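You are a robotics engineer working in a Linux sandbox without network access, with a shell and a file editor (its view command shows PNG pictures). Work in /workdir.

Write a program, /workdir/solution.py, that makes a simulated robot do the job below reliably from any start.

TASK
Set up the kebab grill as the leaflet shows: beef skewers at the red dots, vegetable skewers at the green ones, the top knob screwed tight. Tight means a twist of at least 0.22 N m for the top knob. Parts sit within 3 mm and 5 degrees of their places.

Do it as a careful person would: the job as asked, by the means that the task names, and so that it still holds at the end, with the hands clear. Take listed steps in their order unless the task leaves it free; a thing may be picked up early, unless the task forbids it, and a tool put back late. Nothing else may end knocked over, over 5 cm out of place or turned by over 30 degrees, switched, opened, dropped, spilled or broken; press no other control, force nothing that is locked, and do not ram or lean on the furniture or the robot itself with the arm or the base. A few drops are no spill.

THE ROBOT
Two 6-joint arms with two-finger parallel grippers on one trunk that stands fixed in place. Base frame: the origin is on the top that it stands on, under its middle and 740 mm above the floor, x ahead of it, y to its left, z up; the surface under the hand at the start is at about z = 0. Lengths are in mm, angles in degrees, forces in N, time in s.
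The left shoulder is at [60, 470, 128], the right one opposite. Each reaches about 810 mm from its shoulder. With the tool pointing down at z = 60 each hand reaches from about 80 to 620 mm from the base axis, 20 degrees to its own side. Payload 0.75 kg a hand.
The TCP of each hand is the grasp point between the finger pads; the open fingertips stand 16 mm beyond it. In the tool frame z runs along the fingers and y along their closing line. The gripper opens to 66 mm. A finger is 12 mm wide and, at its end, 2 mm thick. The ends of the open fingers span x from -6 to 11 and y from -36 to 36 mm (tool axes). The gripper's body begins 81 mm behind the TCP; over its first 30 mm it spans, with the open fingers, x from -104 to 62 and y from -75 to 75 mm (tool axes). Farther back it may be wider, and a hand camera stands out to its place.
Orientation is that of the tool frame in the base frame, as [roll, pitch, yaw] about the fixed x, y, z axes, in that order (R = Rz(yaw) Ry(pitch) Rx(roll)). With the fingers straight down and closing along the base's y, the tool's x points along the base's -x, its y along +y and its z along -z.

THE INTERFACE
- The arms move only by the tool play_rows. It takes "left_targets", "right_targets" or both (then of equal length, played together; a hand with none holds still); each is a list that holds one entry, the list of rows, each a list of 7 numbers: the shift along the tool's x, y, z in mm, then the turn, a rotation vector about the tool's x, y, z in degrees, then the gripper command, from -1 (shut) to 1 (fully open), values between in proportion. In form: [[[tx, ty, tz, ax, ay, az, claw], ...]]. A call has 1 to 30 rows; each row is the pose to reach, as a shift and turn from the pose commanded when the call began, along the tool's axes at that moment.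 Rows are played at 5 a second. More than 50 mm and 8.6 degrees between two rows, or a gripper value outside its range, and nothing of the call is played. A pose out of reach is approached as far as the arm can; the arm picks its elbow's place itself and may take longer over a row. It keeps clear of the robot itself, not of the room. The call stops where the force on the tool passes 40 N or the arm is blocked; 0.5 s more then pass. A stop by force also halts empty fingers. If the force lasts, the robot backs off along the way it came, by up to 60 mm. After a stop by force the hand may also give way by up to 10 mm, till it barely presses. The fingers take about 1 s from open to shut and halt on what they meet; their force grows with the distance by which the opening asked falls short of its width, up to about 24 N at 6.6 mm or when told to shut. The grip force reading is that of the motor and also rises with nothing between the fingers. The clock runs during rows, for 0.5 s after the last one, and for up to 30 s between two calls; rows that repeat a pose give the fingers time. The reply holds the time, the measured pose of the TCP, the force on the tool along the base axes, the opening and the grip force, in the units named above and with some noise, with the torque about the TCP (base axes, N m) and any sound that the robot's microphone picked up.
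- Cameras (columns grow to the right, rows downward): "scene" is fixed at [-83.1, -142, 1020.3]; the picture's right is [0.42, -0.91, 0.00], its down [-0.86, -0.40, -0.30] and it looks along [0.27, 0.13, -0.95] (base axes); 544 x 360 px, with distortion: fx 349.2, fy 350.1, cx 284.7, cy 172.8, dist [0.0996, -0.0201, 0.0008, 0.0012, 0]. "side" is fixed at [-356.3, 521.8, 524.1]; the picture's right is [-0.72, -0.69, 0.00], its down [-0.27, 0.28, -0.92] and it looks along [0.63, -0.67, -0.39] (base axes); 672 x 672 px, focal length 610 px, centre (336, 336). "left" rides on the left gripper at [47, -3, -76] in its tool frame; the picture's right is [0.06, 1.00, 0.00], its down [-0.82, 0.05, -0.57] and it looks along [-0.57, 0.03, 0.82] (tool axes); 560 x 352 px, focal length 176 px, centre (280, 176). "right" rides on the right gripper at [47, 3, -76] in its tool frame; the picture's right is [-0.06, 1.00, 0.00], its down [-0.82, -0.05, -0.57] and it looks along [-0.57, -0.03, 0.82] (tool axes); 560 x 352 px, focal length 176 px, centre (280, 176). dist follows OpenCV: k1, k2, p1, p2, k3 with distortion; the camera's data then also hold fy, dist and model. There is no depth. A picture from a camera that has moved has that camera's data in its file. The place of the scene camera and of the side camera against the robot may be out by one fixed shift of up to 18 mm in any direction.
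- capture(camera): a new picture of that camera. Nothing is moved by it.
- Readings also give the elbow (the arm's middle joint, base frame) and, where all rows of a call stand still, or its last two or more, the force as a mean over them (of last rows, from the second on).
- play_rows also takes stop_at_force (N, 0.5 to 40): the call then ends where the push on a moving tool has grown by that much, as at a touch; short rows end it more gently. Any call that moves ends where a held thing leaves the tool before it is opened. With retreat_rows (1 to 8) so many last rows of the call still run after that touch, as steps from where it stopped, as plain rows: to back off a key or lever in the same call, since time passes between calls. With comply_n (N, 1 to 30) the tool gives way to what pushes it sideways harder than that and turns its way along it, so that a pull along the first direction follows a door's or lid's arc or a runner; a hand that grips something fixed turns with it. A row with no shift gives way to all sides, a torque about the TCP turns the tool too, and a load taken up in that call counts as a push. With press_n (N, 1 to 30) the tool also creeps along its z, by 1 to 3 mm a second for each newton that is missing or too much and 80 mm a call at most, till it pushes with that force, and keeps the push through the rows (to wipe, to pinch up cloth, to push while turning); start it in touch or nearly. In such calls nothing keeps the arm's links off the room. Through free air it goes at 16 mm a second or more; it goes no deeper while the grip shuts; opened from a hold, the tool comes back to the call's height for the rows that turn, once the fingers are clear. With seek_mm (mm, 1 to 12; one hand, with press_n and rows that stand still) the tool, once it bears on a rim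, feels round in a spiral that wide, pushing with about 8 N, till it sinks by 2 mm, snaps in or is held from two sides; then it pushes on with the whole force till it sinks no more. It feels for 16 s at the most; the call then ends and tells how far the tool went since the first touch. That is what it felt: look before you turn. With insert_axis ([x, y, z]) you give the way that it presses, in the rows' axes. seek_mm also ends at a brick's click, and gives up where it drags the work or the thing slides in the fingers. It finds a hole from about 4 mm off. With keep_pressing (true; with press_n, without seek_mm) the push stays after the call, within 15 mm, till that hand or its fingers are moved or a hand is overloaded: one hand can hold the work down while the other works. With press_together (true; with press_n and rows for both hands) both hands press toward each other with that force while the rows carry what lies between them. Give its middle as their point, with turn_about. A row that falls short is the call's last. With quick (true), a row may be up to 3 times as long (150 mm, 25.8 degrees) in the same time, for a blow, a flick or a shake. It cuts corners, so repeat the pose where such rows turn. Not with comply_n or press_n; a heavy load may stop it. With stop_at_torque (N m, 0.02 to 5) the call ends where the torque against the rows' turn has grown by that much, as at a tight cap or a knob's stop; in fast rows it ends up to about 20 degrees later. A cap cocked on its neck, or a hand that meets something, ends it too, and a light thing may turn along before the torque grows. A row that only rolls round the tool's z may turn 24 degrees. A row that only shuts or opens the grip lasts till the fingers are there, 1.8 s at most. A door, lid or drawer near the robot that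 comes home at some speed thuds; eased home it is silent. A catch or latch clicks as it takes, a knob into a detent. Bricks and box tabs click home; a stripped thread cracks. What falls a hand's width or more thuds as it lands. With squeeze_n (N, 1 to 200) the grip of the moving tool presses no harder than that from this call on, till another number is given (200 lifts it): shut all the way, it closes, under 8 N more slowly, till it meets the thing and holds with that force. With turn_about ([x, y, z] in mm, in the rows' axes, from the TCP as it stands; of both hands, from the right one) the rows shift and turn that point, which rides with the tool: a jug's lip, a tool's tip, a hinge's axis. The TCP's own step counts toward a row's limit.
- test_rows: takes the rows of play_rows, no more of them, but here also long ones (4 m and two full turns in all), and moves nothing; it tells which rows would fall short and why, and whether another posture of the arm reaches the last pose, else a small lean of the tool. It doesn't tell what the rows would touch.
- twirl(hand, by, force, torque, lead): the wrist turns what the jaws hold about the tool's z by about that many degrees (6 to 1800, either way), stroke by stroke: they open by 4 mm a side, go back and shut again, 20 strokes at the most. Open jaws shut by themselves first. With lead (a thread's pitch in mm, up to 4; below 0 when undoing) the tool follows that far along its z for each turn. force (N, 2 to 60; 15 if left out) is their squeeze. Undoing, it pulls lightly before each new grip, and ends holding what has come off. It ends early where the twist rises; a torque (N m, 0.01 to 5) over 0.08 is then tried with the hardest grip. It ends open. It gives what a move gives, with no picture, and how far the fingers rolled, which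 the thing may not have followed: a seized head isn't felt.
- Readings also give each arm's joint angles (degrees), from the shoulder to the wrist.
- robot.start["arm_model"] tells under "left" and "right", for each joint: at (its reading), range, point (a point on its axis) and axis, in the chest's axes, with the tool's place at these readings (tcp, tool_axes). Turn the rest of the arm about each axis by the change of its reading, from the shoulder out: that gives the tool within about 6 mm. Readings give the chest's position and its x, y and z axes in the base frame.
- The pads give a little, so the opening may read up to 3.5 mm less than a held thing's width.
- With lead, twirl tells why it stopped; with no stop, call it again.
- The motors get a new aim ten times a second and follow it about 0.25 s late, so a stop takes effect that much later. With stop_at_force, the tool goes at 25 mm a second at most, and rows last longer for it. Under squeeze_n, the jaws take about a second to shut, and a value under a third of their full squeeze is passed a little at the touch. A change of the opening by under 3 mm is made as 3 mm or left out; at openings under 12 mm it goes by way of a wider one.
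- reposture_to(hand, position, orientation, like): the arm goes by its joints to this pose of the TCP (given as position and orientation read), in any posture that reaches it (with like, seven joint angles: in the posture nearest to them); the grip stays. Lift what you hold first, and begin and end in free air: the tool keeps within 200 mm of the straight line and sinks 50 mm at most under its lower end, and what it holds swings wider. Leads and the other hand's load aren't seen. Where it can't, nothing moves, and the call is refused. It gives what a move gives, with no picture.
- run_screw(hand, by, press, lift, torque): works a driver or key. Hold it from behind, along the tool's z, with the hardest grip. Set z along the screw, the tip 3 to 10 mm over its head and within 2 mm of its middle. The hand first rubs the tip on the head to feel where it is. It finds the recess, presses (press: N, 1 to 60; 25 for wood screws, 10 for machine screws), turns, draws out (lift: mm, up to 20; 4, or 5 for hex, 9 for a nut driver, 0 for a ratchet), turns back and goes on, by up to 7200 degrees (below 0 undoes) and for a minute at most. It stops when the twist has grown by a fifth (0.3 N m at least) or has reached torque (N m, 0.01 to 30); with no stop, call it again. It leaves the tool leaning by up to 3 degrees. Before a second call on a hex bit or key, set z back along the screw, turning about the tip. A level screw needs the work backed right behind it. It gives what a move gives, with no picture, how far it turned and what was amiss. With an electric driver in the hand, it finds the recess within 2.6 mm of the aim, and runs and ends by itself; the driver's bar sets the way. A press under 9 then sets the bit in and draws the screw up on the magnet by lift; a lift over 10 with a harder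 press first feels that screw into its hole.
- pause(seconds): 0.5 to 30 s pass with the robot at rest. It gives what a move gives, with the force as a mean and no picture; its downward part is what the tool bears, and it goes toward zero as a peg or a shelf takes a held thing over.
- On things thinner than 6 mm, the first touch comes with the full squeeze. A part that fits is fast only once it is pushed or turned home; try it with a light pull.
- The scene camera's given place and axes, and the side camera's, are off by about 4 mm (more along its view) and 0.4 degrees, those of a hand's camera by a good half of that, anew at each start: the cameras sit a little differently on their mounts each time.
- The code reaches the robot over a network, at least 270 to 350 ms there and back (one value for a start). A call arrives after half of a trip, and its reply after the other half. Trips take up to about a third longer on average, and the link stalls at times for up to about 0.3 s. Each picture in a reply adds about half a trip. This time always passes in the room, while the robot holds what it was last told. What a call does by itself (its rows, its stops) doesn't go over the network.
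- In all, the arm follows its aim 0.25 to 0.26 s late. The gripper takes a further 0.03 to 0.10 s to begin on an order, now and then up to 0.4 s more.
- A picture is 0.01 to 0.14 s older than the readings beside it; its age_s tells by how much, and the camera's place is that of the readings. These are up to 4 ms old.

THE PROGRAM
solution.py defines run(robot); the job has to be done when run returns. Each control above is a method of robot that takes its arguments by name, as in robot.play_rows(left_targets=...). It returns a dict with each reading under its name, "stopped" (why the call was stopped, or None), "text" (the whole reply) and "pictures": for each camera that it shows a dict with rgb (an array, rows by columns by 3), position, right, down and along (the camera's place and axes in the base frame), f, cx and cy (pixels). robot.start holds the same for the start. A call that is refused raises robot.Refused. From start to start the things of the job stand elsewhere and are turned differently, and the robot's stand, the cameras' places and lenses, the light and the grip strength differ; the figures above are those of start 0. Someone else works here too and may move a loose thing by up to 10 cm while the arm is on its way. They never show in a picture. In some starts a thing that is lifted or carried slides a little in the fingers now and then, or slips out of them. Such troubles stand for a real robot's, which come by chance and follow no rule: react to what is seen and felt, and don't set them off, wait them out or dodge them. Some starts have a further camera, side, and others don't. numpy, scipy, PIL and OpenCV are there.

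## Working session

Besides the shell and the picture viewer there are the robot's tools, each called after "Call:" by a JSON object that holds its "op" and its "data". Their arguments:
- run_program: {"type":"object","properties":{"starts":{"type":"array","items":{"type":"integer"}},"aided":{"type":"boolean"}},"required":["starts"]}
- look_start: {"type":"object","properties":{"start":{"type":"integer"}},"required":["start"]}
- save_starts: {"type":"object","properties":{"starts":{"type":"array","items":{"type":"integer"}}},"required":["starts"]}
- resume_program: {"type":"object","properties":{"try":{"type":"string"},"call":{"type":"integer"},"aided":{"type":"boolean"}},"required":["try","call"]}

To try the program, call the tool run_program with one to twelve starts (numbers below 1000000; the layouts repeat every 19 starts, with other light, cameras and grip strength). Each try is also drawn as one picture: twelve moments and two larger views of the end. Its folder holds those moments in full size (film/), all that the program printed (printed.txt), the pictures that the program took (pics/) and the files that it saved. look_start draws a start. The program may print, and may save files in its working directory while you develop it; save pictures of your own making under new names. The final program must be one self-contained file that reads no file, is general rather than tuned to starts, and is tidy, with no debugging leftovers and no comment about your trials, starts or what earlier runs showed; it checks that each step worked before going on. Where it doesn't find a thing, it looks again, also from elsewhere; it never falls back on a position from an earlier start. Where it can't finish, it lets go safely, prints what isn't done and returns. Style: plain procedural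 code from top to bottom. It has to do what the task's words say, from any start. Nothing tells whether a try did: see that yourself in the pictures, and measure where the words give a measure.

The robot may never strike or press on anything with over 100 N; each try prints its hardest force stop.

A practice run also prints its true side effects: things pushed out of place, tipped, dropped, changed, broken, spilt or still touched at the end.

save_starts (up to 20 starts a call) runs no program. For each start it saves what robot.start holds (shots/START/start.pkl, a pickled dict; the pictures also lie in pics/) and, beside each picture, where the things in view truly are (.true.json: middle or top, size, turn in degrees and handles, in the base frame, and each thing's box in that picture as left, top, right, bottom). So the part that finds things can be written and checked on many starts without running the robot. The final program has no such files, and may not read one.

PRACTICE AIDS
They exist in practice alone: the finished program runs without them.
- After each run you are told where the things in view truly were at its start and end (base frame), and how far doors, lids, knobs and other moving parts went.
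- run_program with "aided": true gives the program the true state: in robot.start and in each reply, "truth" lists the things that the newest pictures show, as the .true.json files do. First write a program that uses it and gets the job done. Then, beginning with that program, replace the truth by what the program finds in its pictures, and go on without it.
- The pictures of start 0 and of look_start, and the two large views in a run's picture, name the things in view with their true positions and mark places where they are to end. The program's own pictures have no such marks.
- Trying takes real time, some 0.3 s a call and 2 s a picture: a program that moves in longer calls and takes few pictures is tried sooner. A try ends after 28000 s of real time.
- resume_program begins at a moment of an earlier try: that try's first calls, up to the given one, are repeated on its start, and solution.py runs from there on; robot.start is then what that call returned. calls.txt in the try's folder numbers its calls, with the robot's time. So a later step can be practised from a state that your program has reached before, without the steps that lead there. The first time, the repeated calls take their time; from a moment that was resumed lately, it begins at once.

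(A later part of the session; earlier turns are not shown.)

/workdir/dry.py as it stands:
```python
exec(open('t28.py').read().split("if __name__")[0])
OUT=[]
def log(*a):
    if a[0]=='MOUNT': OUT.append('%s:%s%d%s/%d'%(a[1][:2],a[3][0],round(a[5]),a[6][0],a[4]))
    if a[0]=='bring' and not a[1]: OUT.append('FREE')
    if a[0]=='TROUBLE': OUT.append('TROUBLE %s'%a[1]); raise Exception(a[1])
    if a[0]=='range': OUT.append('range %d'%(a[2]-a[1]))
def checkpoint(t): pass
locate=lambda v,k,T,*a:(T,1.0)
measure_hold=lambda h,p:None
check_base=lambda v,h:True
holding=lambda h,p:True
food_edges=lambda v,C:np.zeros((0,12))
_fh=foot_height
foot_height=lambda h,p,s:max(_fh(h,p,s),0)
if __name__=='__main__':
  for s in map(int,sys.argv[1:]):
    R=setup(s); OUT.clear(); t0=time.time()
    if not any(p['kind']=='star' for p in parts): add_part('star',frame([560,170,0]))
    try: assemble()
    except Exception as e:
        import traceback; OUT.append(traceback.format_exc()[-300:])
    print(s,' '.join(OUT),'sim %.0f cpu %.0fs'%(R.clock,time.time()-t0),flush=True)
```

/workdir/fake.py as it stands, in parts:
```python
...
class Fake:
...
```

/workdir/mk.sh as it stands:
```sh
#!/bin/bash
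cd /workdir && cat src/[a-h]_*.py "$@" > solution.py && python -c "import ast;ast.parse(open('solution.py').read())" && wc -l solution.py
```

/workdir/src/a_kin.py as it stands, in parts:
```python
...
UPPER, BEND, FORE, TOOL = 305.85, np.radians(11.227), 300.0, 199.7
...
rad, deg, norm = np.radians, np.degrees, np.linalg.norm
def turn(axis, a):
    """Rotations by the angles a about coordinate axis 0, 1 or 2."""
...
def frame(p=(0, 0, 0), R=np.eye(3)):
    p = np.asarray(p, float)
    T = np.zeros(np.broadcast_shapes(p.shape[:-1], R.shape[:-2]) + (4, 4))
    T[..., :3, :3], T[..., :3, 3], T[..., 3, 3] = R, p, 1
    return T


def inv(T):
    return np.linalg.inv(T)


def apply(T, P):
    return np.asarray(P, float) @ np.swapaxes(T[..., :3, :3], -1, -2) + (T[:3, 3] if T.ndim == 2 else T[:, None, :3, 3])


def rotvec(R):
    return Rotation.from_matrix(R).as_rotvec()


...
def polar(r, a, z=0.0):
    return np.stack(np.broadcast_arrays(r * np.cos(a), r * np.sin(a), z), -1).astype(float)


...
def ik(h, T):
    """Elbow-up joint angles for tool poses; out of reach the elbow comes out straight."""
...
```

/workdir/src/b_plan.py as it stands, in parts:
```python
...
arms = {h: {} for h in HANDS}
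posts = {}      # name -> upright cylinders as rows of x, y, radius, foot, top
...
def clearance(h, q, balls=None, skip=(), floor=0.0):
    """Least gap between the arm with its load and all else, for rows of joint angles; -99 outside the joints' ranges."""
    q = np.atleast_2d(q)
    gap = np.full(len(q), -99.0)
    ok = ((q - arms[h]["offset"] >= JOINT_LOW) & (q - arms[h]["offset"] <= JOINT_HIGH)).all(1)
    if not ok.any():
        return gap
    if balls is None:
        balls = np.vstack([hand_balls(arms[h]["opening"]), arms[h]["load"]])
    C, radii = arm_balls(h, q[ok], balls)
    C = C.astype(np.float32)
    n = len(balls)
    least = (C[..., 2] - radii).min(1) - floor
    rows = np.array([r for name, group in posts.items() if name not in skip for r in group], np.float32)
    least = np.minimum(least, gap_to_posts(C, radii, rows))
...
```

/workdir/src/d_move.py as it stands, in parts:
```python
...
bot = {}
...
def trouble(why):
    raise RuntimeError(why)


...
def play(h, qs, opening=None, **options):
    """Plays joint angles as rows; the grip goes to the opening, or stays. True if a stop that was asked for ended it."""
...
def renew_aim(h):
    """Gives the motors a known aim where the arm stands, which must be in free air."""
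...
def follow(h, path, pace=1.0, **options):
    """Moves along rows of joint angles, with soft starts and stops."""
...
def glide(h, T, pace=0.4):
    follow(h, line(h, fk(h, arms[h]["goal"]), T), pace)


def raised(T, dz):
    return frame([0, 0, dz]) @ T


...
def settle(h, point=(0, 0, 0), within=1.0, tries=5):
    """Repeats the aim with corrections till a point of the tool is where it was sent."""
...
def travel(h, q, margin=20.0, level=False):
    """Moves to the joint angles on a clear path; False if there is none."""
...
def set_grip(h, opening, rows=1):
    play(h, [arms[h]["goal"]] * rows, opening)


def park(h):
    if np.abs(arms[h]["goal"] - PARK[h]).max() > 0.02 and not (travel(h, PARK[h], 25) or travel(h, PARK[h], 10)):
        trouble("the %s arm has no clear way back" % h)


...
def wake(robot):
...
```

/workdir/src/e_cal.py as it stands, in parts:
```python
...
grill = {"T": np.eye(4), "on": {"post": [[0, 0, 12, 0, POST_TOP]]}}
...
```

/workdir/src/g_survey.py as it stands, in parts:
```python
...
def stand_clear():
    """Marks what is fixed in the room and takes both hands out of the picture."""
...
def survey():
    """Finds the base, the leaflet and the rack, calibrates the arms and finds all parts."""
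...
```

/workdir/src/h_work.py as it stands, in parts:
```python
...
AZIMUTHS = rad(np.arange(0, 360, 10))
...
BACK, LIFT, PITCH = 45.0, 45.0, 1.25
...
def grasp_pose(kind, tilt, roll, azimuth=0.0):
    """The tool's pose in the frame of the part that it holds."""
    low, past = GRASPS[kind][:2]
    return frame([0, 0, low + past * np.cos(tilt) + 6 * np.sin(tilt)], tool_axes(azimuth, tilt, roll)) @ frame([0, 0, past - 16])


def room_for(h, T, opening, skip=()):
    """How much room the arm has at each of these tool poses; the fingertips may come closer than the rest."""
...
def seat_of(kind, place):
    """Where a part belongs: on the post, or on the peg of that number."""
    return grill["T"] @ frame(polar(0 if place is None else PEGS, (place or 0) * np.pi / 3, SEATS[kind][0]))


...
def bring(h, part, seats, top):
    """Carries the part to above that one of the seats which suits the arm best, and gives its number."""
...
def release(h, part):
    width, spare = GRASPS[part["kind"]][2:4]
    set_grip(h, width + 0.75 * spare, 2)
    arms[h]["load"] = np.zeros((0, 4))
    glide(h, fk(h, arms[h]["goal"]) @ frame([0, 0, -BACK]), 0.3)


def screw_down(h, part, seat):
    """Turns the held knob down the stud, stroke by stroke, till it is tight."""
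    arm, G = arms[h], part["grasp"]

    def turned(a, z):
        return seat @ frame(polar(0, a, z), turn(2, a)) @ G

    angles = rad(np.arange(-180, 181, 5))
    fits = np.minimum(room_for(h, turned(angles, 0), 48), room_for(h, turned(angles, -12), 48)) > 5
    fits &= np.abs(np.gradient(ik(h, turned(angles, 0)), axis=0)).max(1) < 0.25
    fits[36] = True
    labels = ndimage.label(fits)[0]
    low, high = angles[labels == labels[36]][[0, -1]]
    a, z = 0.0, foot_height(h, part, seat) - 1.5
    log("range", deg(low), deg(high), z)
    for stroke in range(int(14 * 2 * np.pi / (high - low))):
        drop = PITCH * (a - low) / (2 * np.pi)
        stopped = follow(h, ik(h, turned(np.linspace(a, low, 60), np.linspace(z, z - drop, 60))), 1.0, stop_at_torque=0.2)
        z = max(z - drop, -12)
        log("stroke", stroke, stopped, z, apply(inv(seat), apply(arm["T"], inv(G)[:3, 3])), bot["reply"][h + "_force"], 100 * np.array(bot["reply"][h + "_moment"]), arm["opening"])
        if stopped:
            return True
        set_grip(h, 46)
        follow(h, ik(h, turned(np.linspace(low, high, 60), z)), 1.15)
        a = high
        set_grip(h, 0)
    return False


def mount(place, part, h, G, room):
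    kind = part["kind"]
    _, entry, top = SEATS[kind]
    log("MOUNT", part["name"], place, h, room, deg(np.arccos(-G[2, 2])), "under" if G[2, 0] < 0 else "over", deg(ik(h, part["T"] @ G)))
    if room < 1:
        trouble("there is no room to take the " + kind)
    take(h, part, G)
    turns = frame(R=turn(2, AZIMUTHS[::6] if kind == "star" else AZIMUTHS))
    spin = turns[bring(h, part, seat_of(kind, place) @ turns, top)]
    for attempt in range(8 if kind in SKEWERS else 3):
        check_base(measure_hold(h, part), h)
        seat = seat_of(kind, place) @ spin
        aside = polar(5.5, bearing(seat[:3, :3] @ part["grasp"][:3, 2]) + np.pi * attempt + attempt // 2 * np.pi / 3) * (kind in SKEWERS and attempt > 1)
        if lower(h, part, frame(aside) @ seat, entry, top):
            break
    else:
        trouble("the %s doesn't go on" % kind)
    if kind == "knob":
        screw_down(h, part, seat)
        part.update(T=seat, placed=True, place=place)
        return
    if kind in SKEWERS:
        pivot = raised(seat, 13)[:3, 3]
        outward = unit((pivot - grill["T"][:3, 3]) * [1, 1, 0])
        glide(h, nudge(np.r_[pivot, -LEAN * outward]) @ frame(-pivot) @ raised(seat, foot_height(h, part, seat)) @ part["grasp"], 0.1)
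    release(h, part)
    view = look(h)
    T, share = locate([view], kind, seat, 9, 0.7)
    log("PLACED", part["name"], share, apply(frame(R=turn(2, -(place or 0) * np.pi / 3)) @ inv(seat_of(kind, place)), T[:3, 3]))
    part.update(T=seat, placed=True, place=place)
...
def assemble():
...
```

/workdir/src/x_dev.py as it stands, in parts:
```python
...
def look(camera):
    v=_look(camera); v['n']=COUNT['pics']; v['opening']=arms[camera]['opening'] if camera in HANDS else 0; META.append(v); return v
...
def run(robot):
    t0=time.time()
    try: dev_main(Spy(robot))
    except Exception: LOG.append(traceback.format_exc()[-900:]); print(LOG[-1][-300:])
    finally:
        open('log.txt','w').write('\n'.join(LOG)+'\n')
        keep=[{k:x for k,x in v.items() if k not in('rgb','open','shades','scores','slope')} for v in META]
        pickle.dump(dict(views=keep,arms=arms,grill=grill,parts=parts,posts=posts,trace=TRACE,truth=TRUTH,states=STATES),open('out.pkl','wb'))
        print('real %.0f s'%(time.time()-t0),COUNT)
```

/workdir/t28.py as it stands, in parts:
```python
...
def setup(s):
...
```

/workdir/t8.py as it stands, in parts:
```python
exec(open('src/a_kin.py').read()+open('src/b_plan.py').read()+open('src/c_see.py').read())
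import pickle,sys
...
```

```bash
cd /workdir && cat > t39.py <<'E'
exec(open('dry.py').read().split("if __name__")[0])
_step=Fake.step
def step(s,h,T):
    qc=ik(h,T)
    if np.abs(qc-s.q[h]).max()>=0.5: print(h,deg(qc),deg(s.q[h]),deg(arms[h]['goal']))
    _step(s,h,T)
Fake.step=step
for s in (0,1):
    R=setup(s)
    try: assemble()
    except Exception as e: print(repr(e))
E
OMP_NUM_THREADS=1 python t39.py
```

```text
Traceback (most recent call last):
  File "/workdir/t39.py", line 1, in <module>
    exec(open('dry.py').read().split("if __name__")[0])
    ~~~~^^^^^^^^^^^^^^^^^^^^^^^^^^^^^^^^^^^^^^^^^^^^^^^
  File "<string>", line 1
    exec(open('t28.py').read().split("
                                     ^
SyntaxError: unterminated string literal (detected at line 1)
```

```bash
cd /workdir && sed -i '1s/.*/exec(open("dry.py").read().rsplit("if __name__",1)[0])/' t39.py && OMP_NUM_THREADS=1 python t39.py
```

```text
right [-178.64  -47.42   85.22 -174.44  163.08  -50.13] [  5.67 -45.46  86.34  -0.05  86.55 -58.63] [-10. -45. 105.   0.  95.   0.]
AssertionError('jump')
```

```bash
cd /workdir && python - <<'E'
p='src/b_plan.py'; s=open(p).read()
s=s.replace('''    if not ok.any():
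        return gap''','''    ok &= UPPER * np.sin(q[:, 1] + BEND) + FORE * np.sin(q[:, 1] + q[:, 2]) > 65
    if not ok.any():
        return gap''')
open(p,'w').write(s)
p='src/h_work.py'; s=open(p).read()
a=s.index('def screw_down('); b=s.index('def mount(')
s=s[:a]+'''def knob_poses(seat, G, a, z):
    return seat @ frame(polar(0, a, z), turn(2, a)) @ G


def stroke_room(h, seat, G):
    """Whether the arm can go on turning the knob, at each of the azimuths."""
    T = knob_poses(seat, G, AZIMUTHS, 0)
    q = ik(h, T)
    return (np.minimum(room_for(h, T, 48), room_for(h, raised(T, -12), 48)) > 9) & (np.abs(q - np.roll(q, 1, 0)).max(1) < 0.6)


def stroke_length(fits, k):
    """How many steps the knob can be turned clockwise from azimuth k."""
    return max(int(np.argmin(np.r_[np.roll(fits[::-1], k + 1)[:30], False])) - 1, 0)


def screw_down(h, part, seat):
    """Turns the held knob down the stud, stroke by stroke, till it is tight."""
    arm, G = arms[h], part["grasp"]
    z = foot_height(h, part, seat) - 1.5
    angle = stroke_length(stroke_room(h, seat, G), 0) * AZIMUTHS[1]
    follow(h, ik(h, knob_poses(seat, G, np.linspace(0, -angle, 60), z)), 0.8)
    release(h, part)
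    posts["knob"] = np.array([[*seat[:2, 3], 17, seat[2, 3], seat[2, 3] + 22]])
    grasps = [grasp_pose("knob", rad(tilt), roll) for tilt in (20, 28, 14) for roll in (0, np.pi)]
    lengths = np.array([[stroke_length(fits, k) for k in range(36)] for fits in (stroke_room(h, seat, G) for G in grasps)])
    i, k = np.unravel_index(np.argmax(lengths), lengths.shape)
    G, high, low = grasps[i], AZIMUTHS[k], AZIMUTHS[k] - lengths[i, k] * AZIMUTHS[1]
    log("range", deg(low), deg(high), z, deg(angle), i)
    if not travel(h, ik(h, knob_poses(seat, G, high, z) @ frame([0, 0, -BACK]))):
        trouble("there is no way back to the knob")
    del posts["knob"]
    glide(h, knob_poses(seat, G, high, z), 0.3)
    part["grasp"] = G
    for stroke in range(int(14 * 2 * np.pi / (high - low))):
        settle(h, (0, 0, 8), 1.5, 2)
        if stroke % 3 == 0:
            T, share = locate([look(h)], "knob", raised(seat, z), 3, 3.0)
            log("knob at", share, apply(inv(seat), T[:3, 3]))
        set_grip(h, 0)
        drop = PITCH * (high - low) / (2 * np.pi)
        stopped = follow(h, ik(h, knob_poses(seat, G, np.linspace(high, low, 60), np.linspace(z, z - drop, 60))), 1.0, stop_at_torque=0.2)
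        z = max(z - drop, -12)
        log("stroke", stroke, stopped, z, apply(inv(seat), apply(arm["T"], inv(G)[:3, 3])), bot["reply"][h + "_force"], 100 * np.array(bot["reply"][h + "_moment"]), arm["opening"])
        if stopped:
            return True
        set_grip(h, 46)
        follow(h, ik(h, knob_poses(seat, G, np.linspace(low, high, 60), z)), 1.15)
    return False


'''+s[b:]
s=s.replace('''    spin = turns[bring(''','''    if kind == "knob":
        fits = stroke_room(h, seat_of(kind, place), part["grasp"])
        lengths = np.array([stroke_length(fits, k) for k in range(36)])
        turns = turns[lengths >= min(lengths.max(), 6)]
    spin = turns[bring(''')
s=s.replace('''        screw_down(h, part, seat)
        part.update''','''        log("TIGHT", screw_down(h, part, seat))
        bot["hand"] = h
        part.update''')
open(p,'w').write(s)
E
cat > src/y_full.py <<'E'
def dev_main(robot):
    wake(robot); stand_clear(); survey(); log('survey',' '.join('%s%d,%d'%(p['name'][:2],*p['T'][:2,3]) for p in parts)); checkpoint('survey')
    assemble()
    h=bot['hand']; arm=arms[h]; T0=arm['T']; B=grill['T']
    for k in range(0,12):
        play(h,[ik(h,B@frame(R=turn(2,rad(-3*k)))@inv(B)@T0)]*3); m=bot['reply'][h+'_moment']
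        log('more',3*k,100*np.array(m),deg(arm['goal']-arm['q']),deg(rotvec(arm['T'][:3,:3]@T0[:3,:3].T)),arm['opening'],bot['reply']['text'].count('sound'))
        if m[2]>0.6: break
    set_grip(h,50,2); arm['load']=np.zeros((0,4)); renew_aim(h); glide(h,arm['T']@frame([0,0,-BACK])); check_base(look(h),h); park(h); look('scene')
E
sed -i "s/except Exception: LOG.append(traceback.format_exc()\[-900:\]); print(LOG\[-1\]\[-300:\])/except Exception: LOG.append(traceback.format_exc()[-900:]); print(LOG[-1][-90:])/" src/x_dev.py
(OMP_NUM_THREADS=1 python dry.py 0 1 2  > d1.txt 2>&1 &) ; OMP_NUM_THREADS=1 python dry.py 8 13 15 > d2.txt 2>&1; sleep 15; cat d1.txt d2.txt | sed 's/co:.*st:/st:/'; ./mk.sh src/x_dev.py src/y_full.py
```

```text
0 st:l20u/14 kn:r20o/12 TROUBLE there is no way to the place of the knob ~~~~~~~~^^
  File "<string>", line 1448, in assemble
  File "/workdir/dry.py", line 6, in log
    if a[0]=='TROUBLE': OUT.append('TROUBLE %s'%a[1]); raise Exception(a[1])
                                                       ^^^^^^^^^^^^^^^^^^^^^
Exception: there is no way to the place of the knob
 sim 638 cpu 39s
1 st:l20u/14 kn:r36o/12 range 30 TROUBLE there is no way back to the knob         ~~~~~~~~^^
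  File "<string>", line 1448, in assemble
  File "/workdir/dry.py", line 6, in log
    if a[0]=='TROUBLE': OUT.append('TROUBLE %s'%a[1]); raise Exception(a[1])
                                                       ^^^^^^^^^^^^^^^^^^^^^
Exception: there is no way back to the knob
 sim 665 cpu 52s
2 co:r46o/7 gu:l40o/15 cu:l33o/15 FREE cu:r33o/0 TROUBLE there is no room to take the cup         ~~~~~~~~^^
  File "<string>", line 1448, in assemble
  File "/workdir/dry.py", line 6, in log
    if a[0]=='TROUBLE': OUT.append('TROUBLE %s'%a[1]); raise Exception(a[1])
                                                       ^^^^^^^^^^^^^^^^^^^^^
Exception: there is no room to take the cup
 sim 192 cpu 23s
8 st:l20u/14 kn:r28o/10 TROUBLE there is no way to the place of the knob ~~~~~~~~^^
  File "<string>", line 1448, in assemble
  File "/workdir/dry.py", line 6, in log
    if a[0]=='TROUBLE': OUT.append('TROUBLE %s'%a[1]); raise Exception(a[1])
                                                       ^^^^^^^^^^^^^^^^^^^^^
Exception: there is no way to the place of the knob
 sim 616 cpu 48s
13 st:l20u/14 kn:r28o/12 range 100 TROUBLE there is no way back to the knob         ~~~~~~~~^^
  File "<string>", line 1448, in assemble
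  File "/workdir/dry.py", line 6, in log
    if a[0]=='TROUBLE': OUT.append('TROUBLE %s'%a[1]); raise Exception(a[1])
                                                       ^^^^^^^^^^^^^^^^^^^^^
Exception: there is no way back to the knob
 sim 658 cpu 55s
15 st:l20u/14 kn:r28o/12 range 70 sim 1321 cpu 51s
1500 solution.py
```

```bash
cd /workdir && ls && wc -l src/*.py
```

```text
bak
d1.txt
d2.txt
dimfit.py
dry.py
fake.py
lib.py
mk.sh
pics
runs
shots
solution.py
src
start0
t1.py
t10.py
t11.py
t12.py
t13.py
t14.py
t15.py
t16.py
t17.py
t18.py
t19.py
t2.py
t20.py
t21.py
t22.py
t23.py
t24.py
t25.py
t26.py
t27.py
t28.py
t29.py
t3.py
t30.py
t31.py
t32.py
t33.py
t34.py
t35.py
t36.py
t37.py
t38.py
t39.py
t4.py
t5.py
t6.py
t7.py
t8.py
t9.py
v.py
view
views003.pkl
views003b.pkl
  113 src/a_kin.py
  150 src/b_plan.py
  159 src/c_see.py
  196 src/d_move.py
  117 src/e_cal.py
   33 src/exp2.py
   46 src/exp_common.py
  131 src/f_parts.py
  200 src/g_survey.py
  389 src/h_work.py
  112 src/kin.py
   47 src/vis0.py
   65 src/x_cal.py
   46 src/x_data.py
   36 src/x_dev.py
   32 src/y_exp1.py
    9 src/y_full.py
 1881 total
```

```bash
cd /workdir && cat src/a_kin.py src/b_plan.py
```

```text
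import numpy as np
import cv2
from scipy import ndimage
from scipy.optimize import least_squares
from scipy.spatial.transform import Rotation

# ---------------------------------------------------------------- geometry and kinematics

HANDS = ("left", "right")
OTHER = {"left": "right", "right": "left"}
SHOULDER = {"left": np.array([60.0, 470.0, 128.0]), "right": np.array([60.0, -470.0, 128.0])}
UPPER, BEND, FORE, TOOL = 305.85, np.radians(11.227), 300.0, 199.7
JOINT_LOW = np.radians([-168, -85, 27, -168, 14, -170.0])
JOINT_HIGH = np.radians([168, 66, 143, 168, 121, 170.0])
UP = np.array([0.0, 0.0, 1.0])
rad, deg, norm = np.radians, np.degrees, np.linalg.norm


def turn(axis, a):
    """Rotations by the angles a about coordinate axis 0, 1 or 2."""
    a = np.asarray(a, float)
    i, j = (axis + 1) % 3, (axis + 2) % 3
    R = np.zeros(a.shape + (3, 3))
    R[..., axis, axis] = 1
    R[..., i, i] = R[..., j, j] = np.cos(a)
    R[..., j, i] = np.sin(a)
    R[..., i, j] = -np.sin(a)
    return R


def frame(p=(0, 0, 0), R=np.eye(3)):
    p = np.asarray(p, float)
    T = np.zeros(np.broadcast_shapes(p.shape[:-1], R.shape[:-2]) + (4, 4))
    T[..., :3, :3], T[..., :3, 3], T[..., 3, 3] = R, p, 1
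    return T


def inv(T):
    return np.linalg.inv(T)


def apply(T, P):
    return np.asarray(P, float) @ np.swapaxes(T[..., :3, :3], -1, -2) + (T[:3, 3] if T.ndim == 2 else T[:, None, :3, 3])


def rotvec(R):
    return Rotation.from_matrix(R).as_rotvec()


def nudge(x):
    """Frame from a shift and a rotation vector."""
    return frame(x[:3], cv2.Rodrigues(np.array(x[3:6], float))[0])


def wrap(a, period=2 * np.pi):
    return (a + period / 2) % period - period / 2


def unit(v):
    return v / np.maximum(norm(v, axis=-1, keepdims=True), 1e-9)


def polar(r, a, z=0.0):
    return np.stack(np.broadcast_arrays(r * np.cos(a), r * np.sin(a), z), -1).astype(float)


def bearing(v):
    return np.arctan2(v[..., 1], v[..., 0])


def chain(h, q):
    """Elbow and wrist places and the rotations of upper arm, forearm, wrist and tool."""
    q = np.asarray(q, float)
    R1 = turn(2, q[..., 0]) @ turn(1, q[..., 1])
    R2 = R1 @ turn(1, q[..., 2]) @ turn(2, q[..., 3])
    R3 = R2 @ turn(1, q[..., 4])
    elbow = SHOULDER[h] + UPPER * (R1 @ np.array([np.sin(BEND), 0, np.cos(BEND)]))
    return elbow, elbow + FORE * R2[..., 2], R1, R2, R3, R3 @ turn(2, q[..., 5])


def fk(h, q):
    _, wrist, _, _, _, R = chain(h, q)
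    return frame(wrist + TOOL * R[..., 2], R)


def ik(h, T):
    """Elbow-up joint angles for tool poses; out of reach the elbow comes out straight."""
    w = T[..., :3, 3] - TOOL * T[..., :3, 2] - SHOULDER[h]
    c = np.clip(((w * w).sum(-1) - UPPER ** 2 - FORE ** 2) / (2 * UPPER * FORE), -1, 1)
    e = np.arccos(c)
    s = np.arctan2(np.hypot(w[..., 0], w[..., 1]), w[..., 2]) - np.arctan2(FORE * np.sin(e), UPPER + FORE * c)
    M = np.swapaxes(turn(2, bearing(w)) @ turn(1, s + e), -1, -2) @ T[..., :3, :3]
    return np.stack([bearing(w), s - BEND, e + BEND, np.arctan2(M[..., 1, 2], M[..., 0, 2]),
                     np.arccos(np.clip(M[..., 2, 2], -1, 1)), np.arctan2(M[..., 2, 1], -M[..., 2, 0])], -1)


def jacobian(h, q, point=None):
    elbow, wrist, R1, R2, R3, R = chain(h, q)
    point = wrist + TOOL * R[:, 2] if point is None else point
    axes = np.array([UP, R1[:, 1], R1[:, 1], R2[:, 2], R2[:, 1], R3[:, 2]])
    at = np.array([SHOULDER[h], SHOULDER[h], elbow, wrist, wrist, wrist])
    return np.vstack([np.cross(axes, point - at).T, axes.T])


def tool_axes(azimuth, tilt, roll=0.0):
    """Tool pointing down with its tip swung toward the azimuth; at roll 0 its camera hangs underneath."""
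    return turn(2, azimuth) @ turn(1, np.pi - np.asarray(tilt)) @ turn(2, roll)


def read_pose(reply, h):
    return frame(reply[h + "_position"], Rotation.from_euler("xyz", reply[h + "_orientation"], degrees=True).as_matrix())


# ---------------------------------------------------------------- clearance and path planning

arms = {h: {} for h in HANDS}
posts = {}      # name -> upright cylinders as rows of x, y, radius, foot, top
slabs = {}      # name -> (frame, half sizes) of a box
dice = np.random.default_rng(0)

BODY = np.array([[x, y, -86, 16] for x in (-10, 10) for y in np.linspace(-61, 61, 8)]
                + [[53, 0, -82, 11], [35, 0, -86, 6], [24, 0, -97, 9], [-14, 0, -117, 30], [-26, 0, -96, 16],
                   [0, 0, -160, 42], [0, 0, -200, 42], [-55, 0, -124, 16]]
                + [[x, y, z, 19] for x, z in ((-80, -122), (-96, -113)) for y in (-10, 10)], float)
LEVERS = np.array([500, 500, 400, 150, 220, 100.0])


def hand_balls(opening):
    """Balls (x, y, z, radius) that fill the fingers and the gripper, in the tool frame."""
    rows = []
    for z in (15, 11, 6, 0, -8, -17, -28, -40, -50, -64):
        grow = min(16 - z, 62) * 24 / 62
        r = 1 + grow / 2
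        wide = max((6 + grow if z > -60 else 22) - r, 0)
        rows += [[x, s * (opening / 2 + r), z, r] for x in (-wide, 0, wide) for s in (-1, 1)]
    return np.vstack([rows, BODY])


def arm_balls(h, q, balls):
    """Centres and radii of the balls of the hand and the two links, for rows of joint angles."""
    elbow, wrist, _, _, _, R = chain(h, q)
    hand = apply(frame(wrist + TOOL * R[..., 2], R), balls[:, :3])
    t = np.linspace(0, 1, 8)[None, :-1, None]
    fore = elbow[:, None] + t * (wrist - elbow)[:, None]
    upper = elbow[:, None] + t[:, 1:6] * (SHOULDER[h] - elbow)[:, None]
    return np.concatenate([hand, fore, upper], 1), np.r_[balls[:, 3], 55, 48, 32, 30, 30, 38, 42, np.full(5, 48)]


def gap_to_posts(C, radii, rows):
    dr = np.hypot(C[..., 0, None] - rows[:, 0], C[..., 1, None] - rows[:, 1]) - rows[:, 2]
    dz = np.maximum(rows[:, 3] - C[..., 2, None], C[..., 2, None] - rows[:, 4])
    d = np.hypot(np.maximum(dr, 0), np.maximum(dz, 0)) + np.minimum(np.maximum(dr, dz), 0)
    return (d.min(-1) - radii).min(-1)


def clearance(h, q, balls=None, skip=(), floor=0.0):
    """Least gap between the arm with its load and all else, for rows of joint angles; -99 outside the joints' ranges."""
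    q = np.atleast_2d(q)
    gap = np.full(len(q), -99.0)
    ok = ((q - arms[h]["offset"] >= JOINT_LOW) & (q - arms[h]["offset"] <= JOINT_HIGH)).all(1)
    ok &= UPPER * np.sin(q[:, 1] + BEND) + FORE * np.sin(q[:, 1] + q[:, 2]) > 65
    if not ok.any():
        return gap
    if balls is None:
        balls = np.vstack([hand_balls(arms[h]["opening"]), arms[h]["load"]])
    C, radii = arm_balls(h, q[ok], balls)
    C = C.astype(np.float32)
    n = len(balls)
    least = (C[..., 2] - radii).min(1) - floor
    rows = np.array([r for name, group in posts.items() if name not in skip for r in group], np.float32)
    least = np.minimum(least, gap_to_posts(C, radii, rows))
    least = np.minimum(least, gap_to_posts(C[:, :n], radii[:n], np.array(
        [[*SHOULDER[h][:2], 108, 0, 20], [*SHOULDER[h][:2], 70, 0, 175]], np.float32)))
    for name, (T, half) in slabs.items():
        if name not in skip:
            d = np.abs((C - T[:3, 3].astype(np.float32)) @ T[:3, :3].astype(np.float32)) - half
            least = np.minimum(least, (norm(np.maximum(d, 0), axis=-1) + np.minimum(d.max(-1), 0) - radii).min(1))
    big = np.flatnonzero(radii[:n] > 8)
    own = norm(C[:, big, None] - C[:, None, [n + 1, n + 2, n + 3, n + 4, n + 7, n + 8, n + 9, n + 10]], axis=-1)
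    least = np.minimum(least, 5 * (own - radii[big, None] - 30).min((1, 2)))
    mate = OTHER[h]
    if mate not in skip:
        D, sizes = arm_balls(mate, arms[mate]["q"][None], np.vstack([hand_balls(arms[mate]["opening"]), arms[mate]["load"]]))
        D, sizes = D[0, sizes > 4].astype(np.float32), sizes[sizes > 4]
        square = (C * C).sum(-1)[..., None] + (D * D).sum(-1) - 2 * C @ D.T
        least = np.minimum(least, ((np.sqrt(np.maximum(square, 0)) - sizes).min(-1) - radii).min(1) - 15)
    gap[ok] = least
    return gap


def find_path(h, start, goal, joints_of, weights, low, high, margin=20.0):
    """Joint angles along a clear path between two configurations, or None."""
    ends = np.array([start, goal])
    slack = np.minimum(clearance(h, joints_of(ends)), margin) - 1.5

    def between(a, b, step=12.0):
        return np.linspace(a, b, int(norm((b - a) * weights) / step) + 2)

    def clear(a, b):
        c = between(a, b)
        q = joints_of(c)
        if np.abs(np.diff(q, axis=0)).max() > 0.5:
            return False
        need = np.minimum((slack + 0.15 * norm((c[:, None] - ends) * weights, axis=-1)).min(1), margin)
        return all((clearance(h, q[k::4]) >= need[k::4]).all() for k in (2, 0, 1, 3) if k < len(q))

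    route = [start, goal] if clear(start, goal) else None
    trees = [[(start, -1)], [(goal, -1)]]
    for n in range(0 if route else 500):
        tree, mate = trees[n % 2], trees[1 - n % 2]
        aim = dice.uniform(low, high)
        if n % 3:
            aim = np.clip(ends[0] + dice.uniform() * (ends[1] - ends[0]) + dice.normal(0, 130, len(aim)) / weights, low, high)
        i = int(np.argmin([norm((c - aim) * weights) for c, _ in tree]))
        aim = tree[i][0] + (aim - tree[i][0]) * min(1, dice.uniform(50, 220) / norm((aim - tree[i][0]) * weights))
        if not clear(tree[i][0], aim):
            continue
        tree.append((aim, i))
        j = int(np.argmin([norm((c - aim) * weights) for c, _ in mate]))
        if clear(aim, mate[j][0]):
            halves = []
            for t, k in ((tree, len(tree) - 1), (mate, j)):
                halves.append([])
                while k >= 0:
                    halves[-1].append(t[k][0])
                    k = t[k][1]
            route = halves[n % 2][::-1] + halves[1 - n % 2]
            break
    if route is None:
        return None
    for _ in range(30 if len(route) > 2 else 0):
        i, j = sorted(dice.choice(len(route) - 1, 2, replace=False))
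        a = route[i] + dice.uniform() * (route[i + 1] - route[i])
        b = route[j] + dice.uniform() * (route[j + 1] - route[j])
        if clear(a, b):
            route = route[:i + 1] + [a, b] + route[j + 1:]
    return joints_of(np.vstack([start] + [between(a, b, 5.0)[1:] for a, b in zip(route, route[1:])]))


def free_path(h, q, margin=20.0):
    return find_path(h, arms[h]["q"], q, lambda c: c, LEVERS, JOINT_LOW, JOINT_HIGH, margin)


def level_path(h, T, margin=20.0):
    """A path on which the tool turns about the vertical alone, so that its load stays upright."""
    now = fk(h, arms[h]["q"])
    spin = T[:3, :3] @ now[:3, :3].T
    angle = np.arctan2(spin[1, 0] - spin[0, 1], spin[0, 0] + spin[1, 1])
    lean = rotvec(turn(2, -angle) @ spin)
    for total in (angle, angle - np.sign(angle) * 2 * np.pi):
        start, goal = np.r_[now[:3, 3], 0, 0], np.r_[T[:3, 3], total, 1]

        def joints_of(c):
            return ik(h, frame(c[:, :3], turn(2, c[:, 3]) @ Rotation.from_rotvec(c[:, 4:] * lean).as_matrix() @ now[:3, :3]))

        low = np.r_[np.minimum(start, goal)[:3] - [200, 200, 20], min(total, 0) - 1, 0]
        high = np.r_[np.maximum(start, goal)[:3] + [200, 200, 220], max(total, 0) + 1, 1]
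        path = find_path(h, start, goal, joints_of, np.array([1, 1, 1, 170, 1 + 200 * norm(lean)]), low, high, margin)
        if path is not None:
            return path
    return None
```

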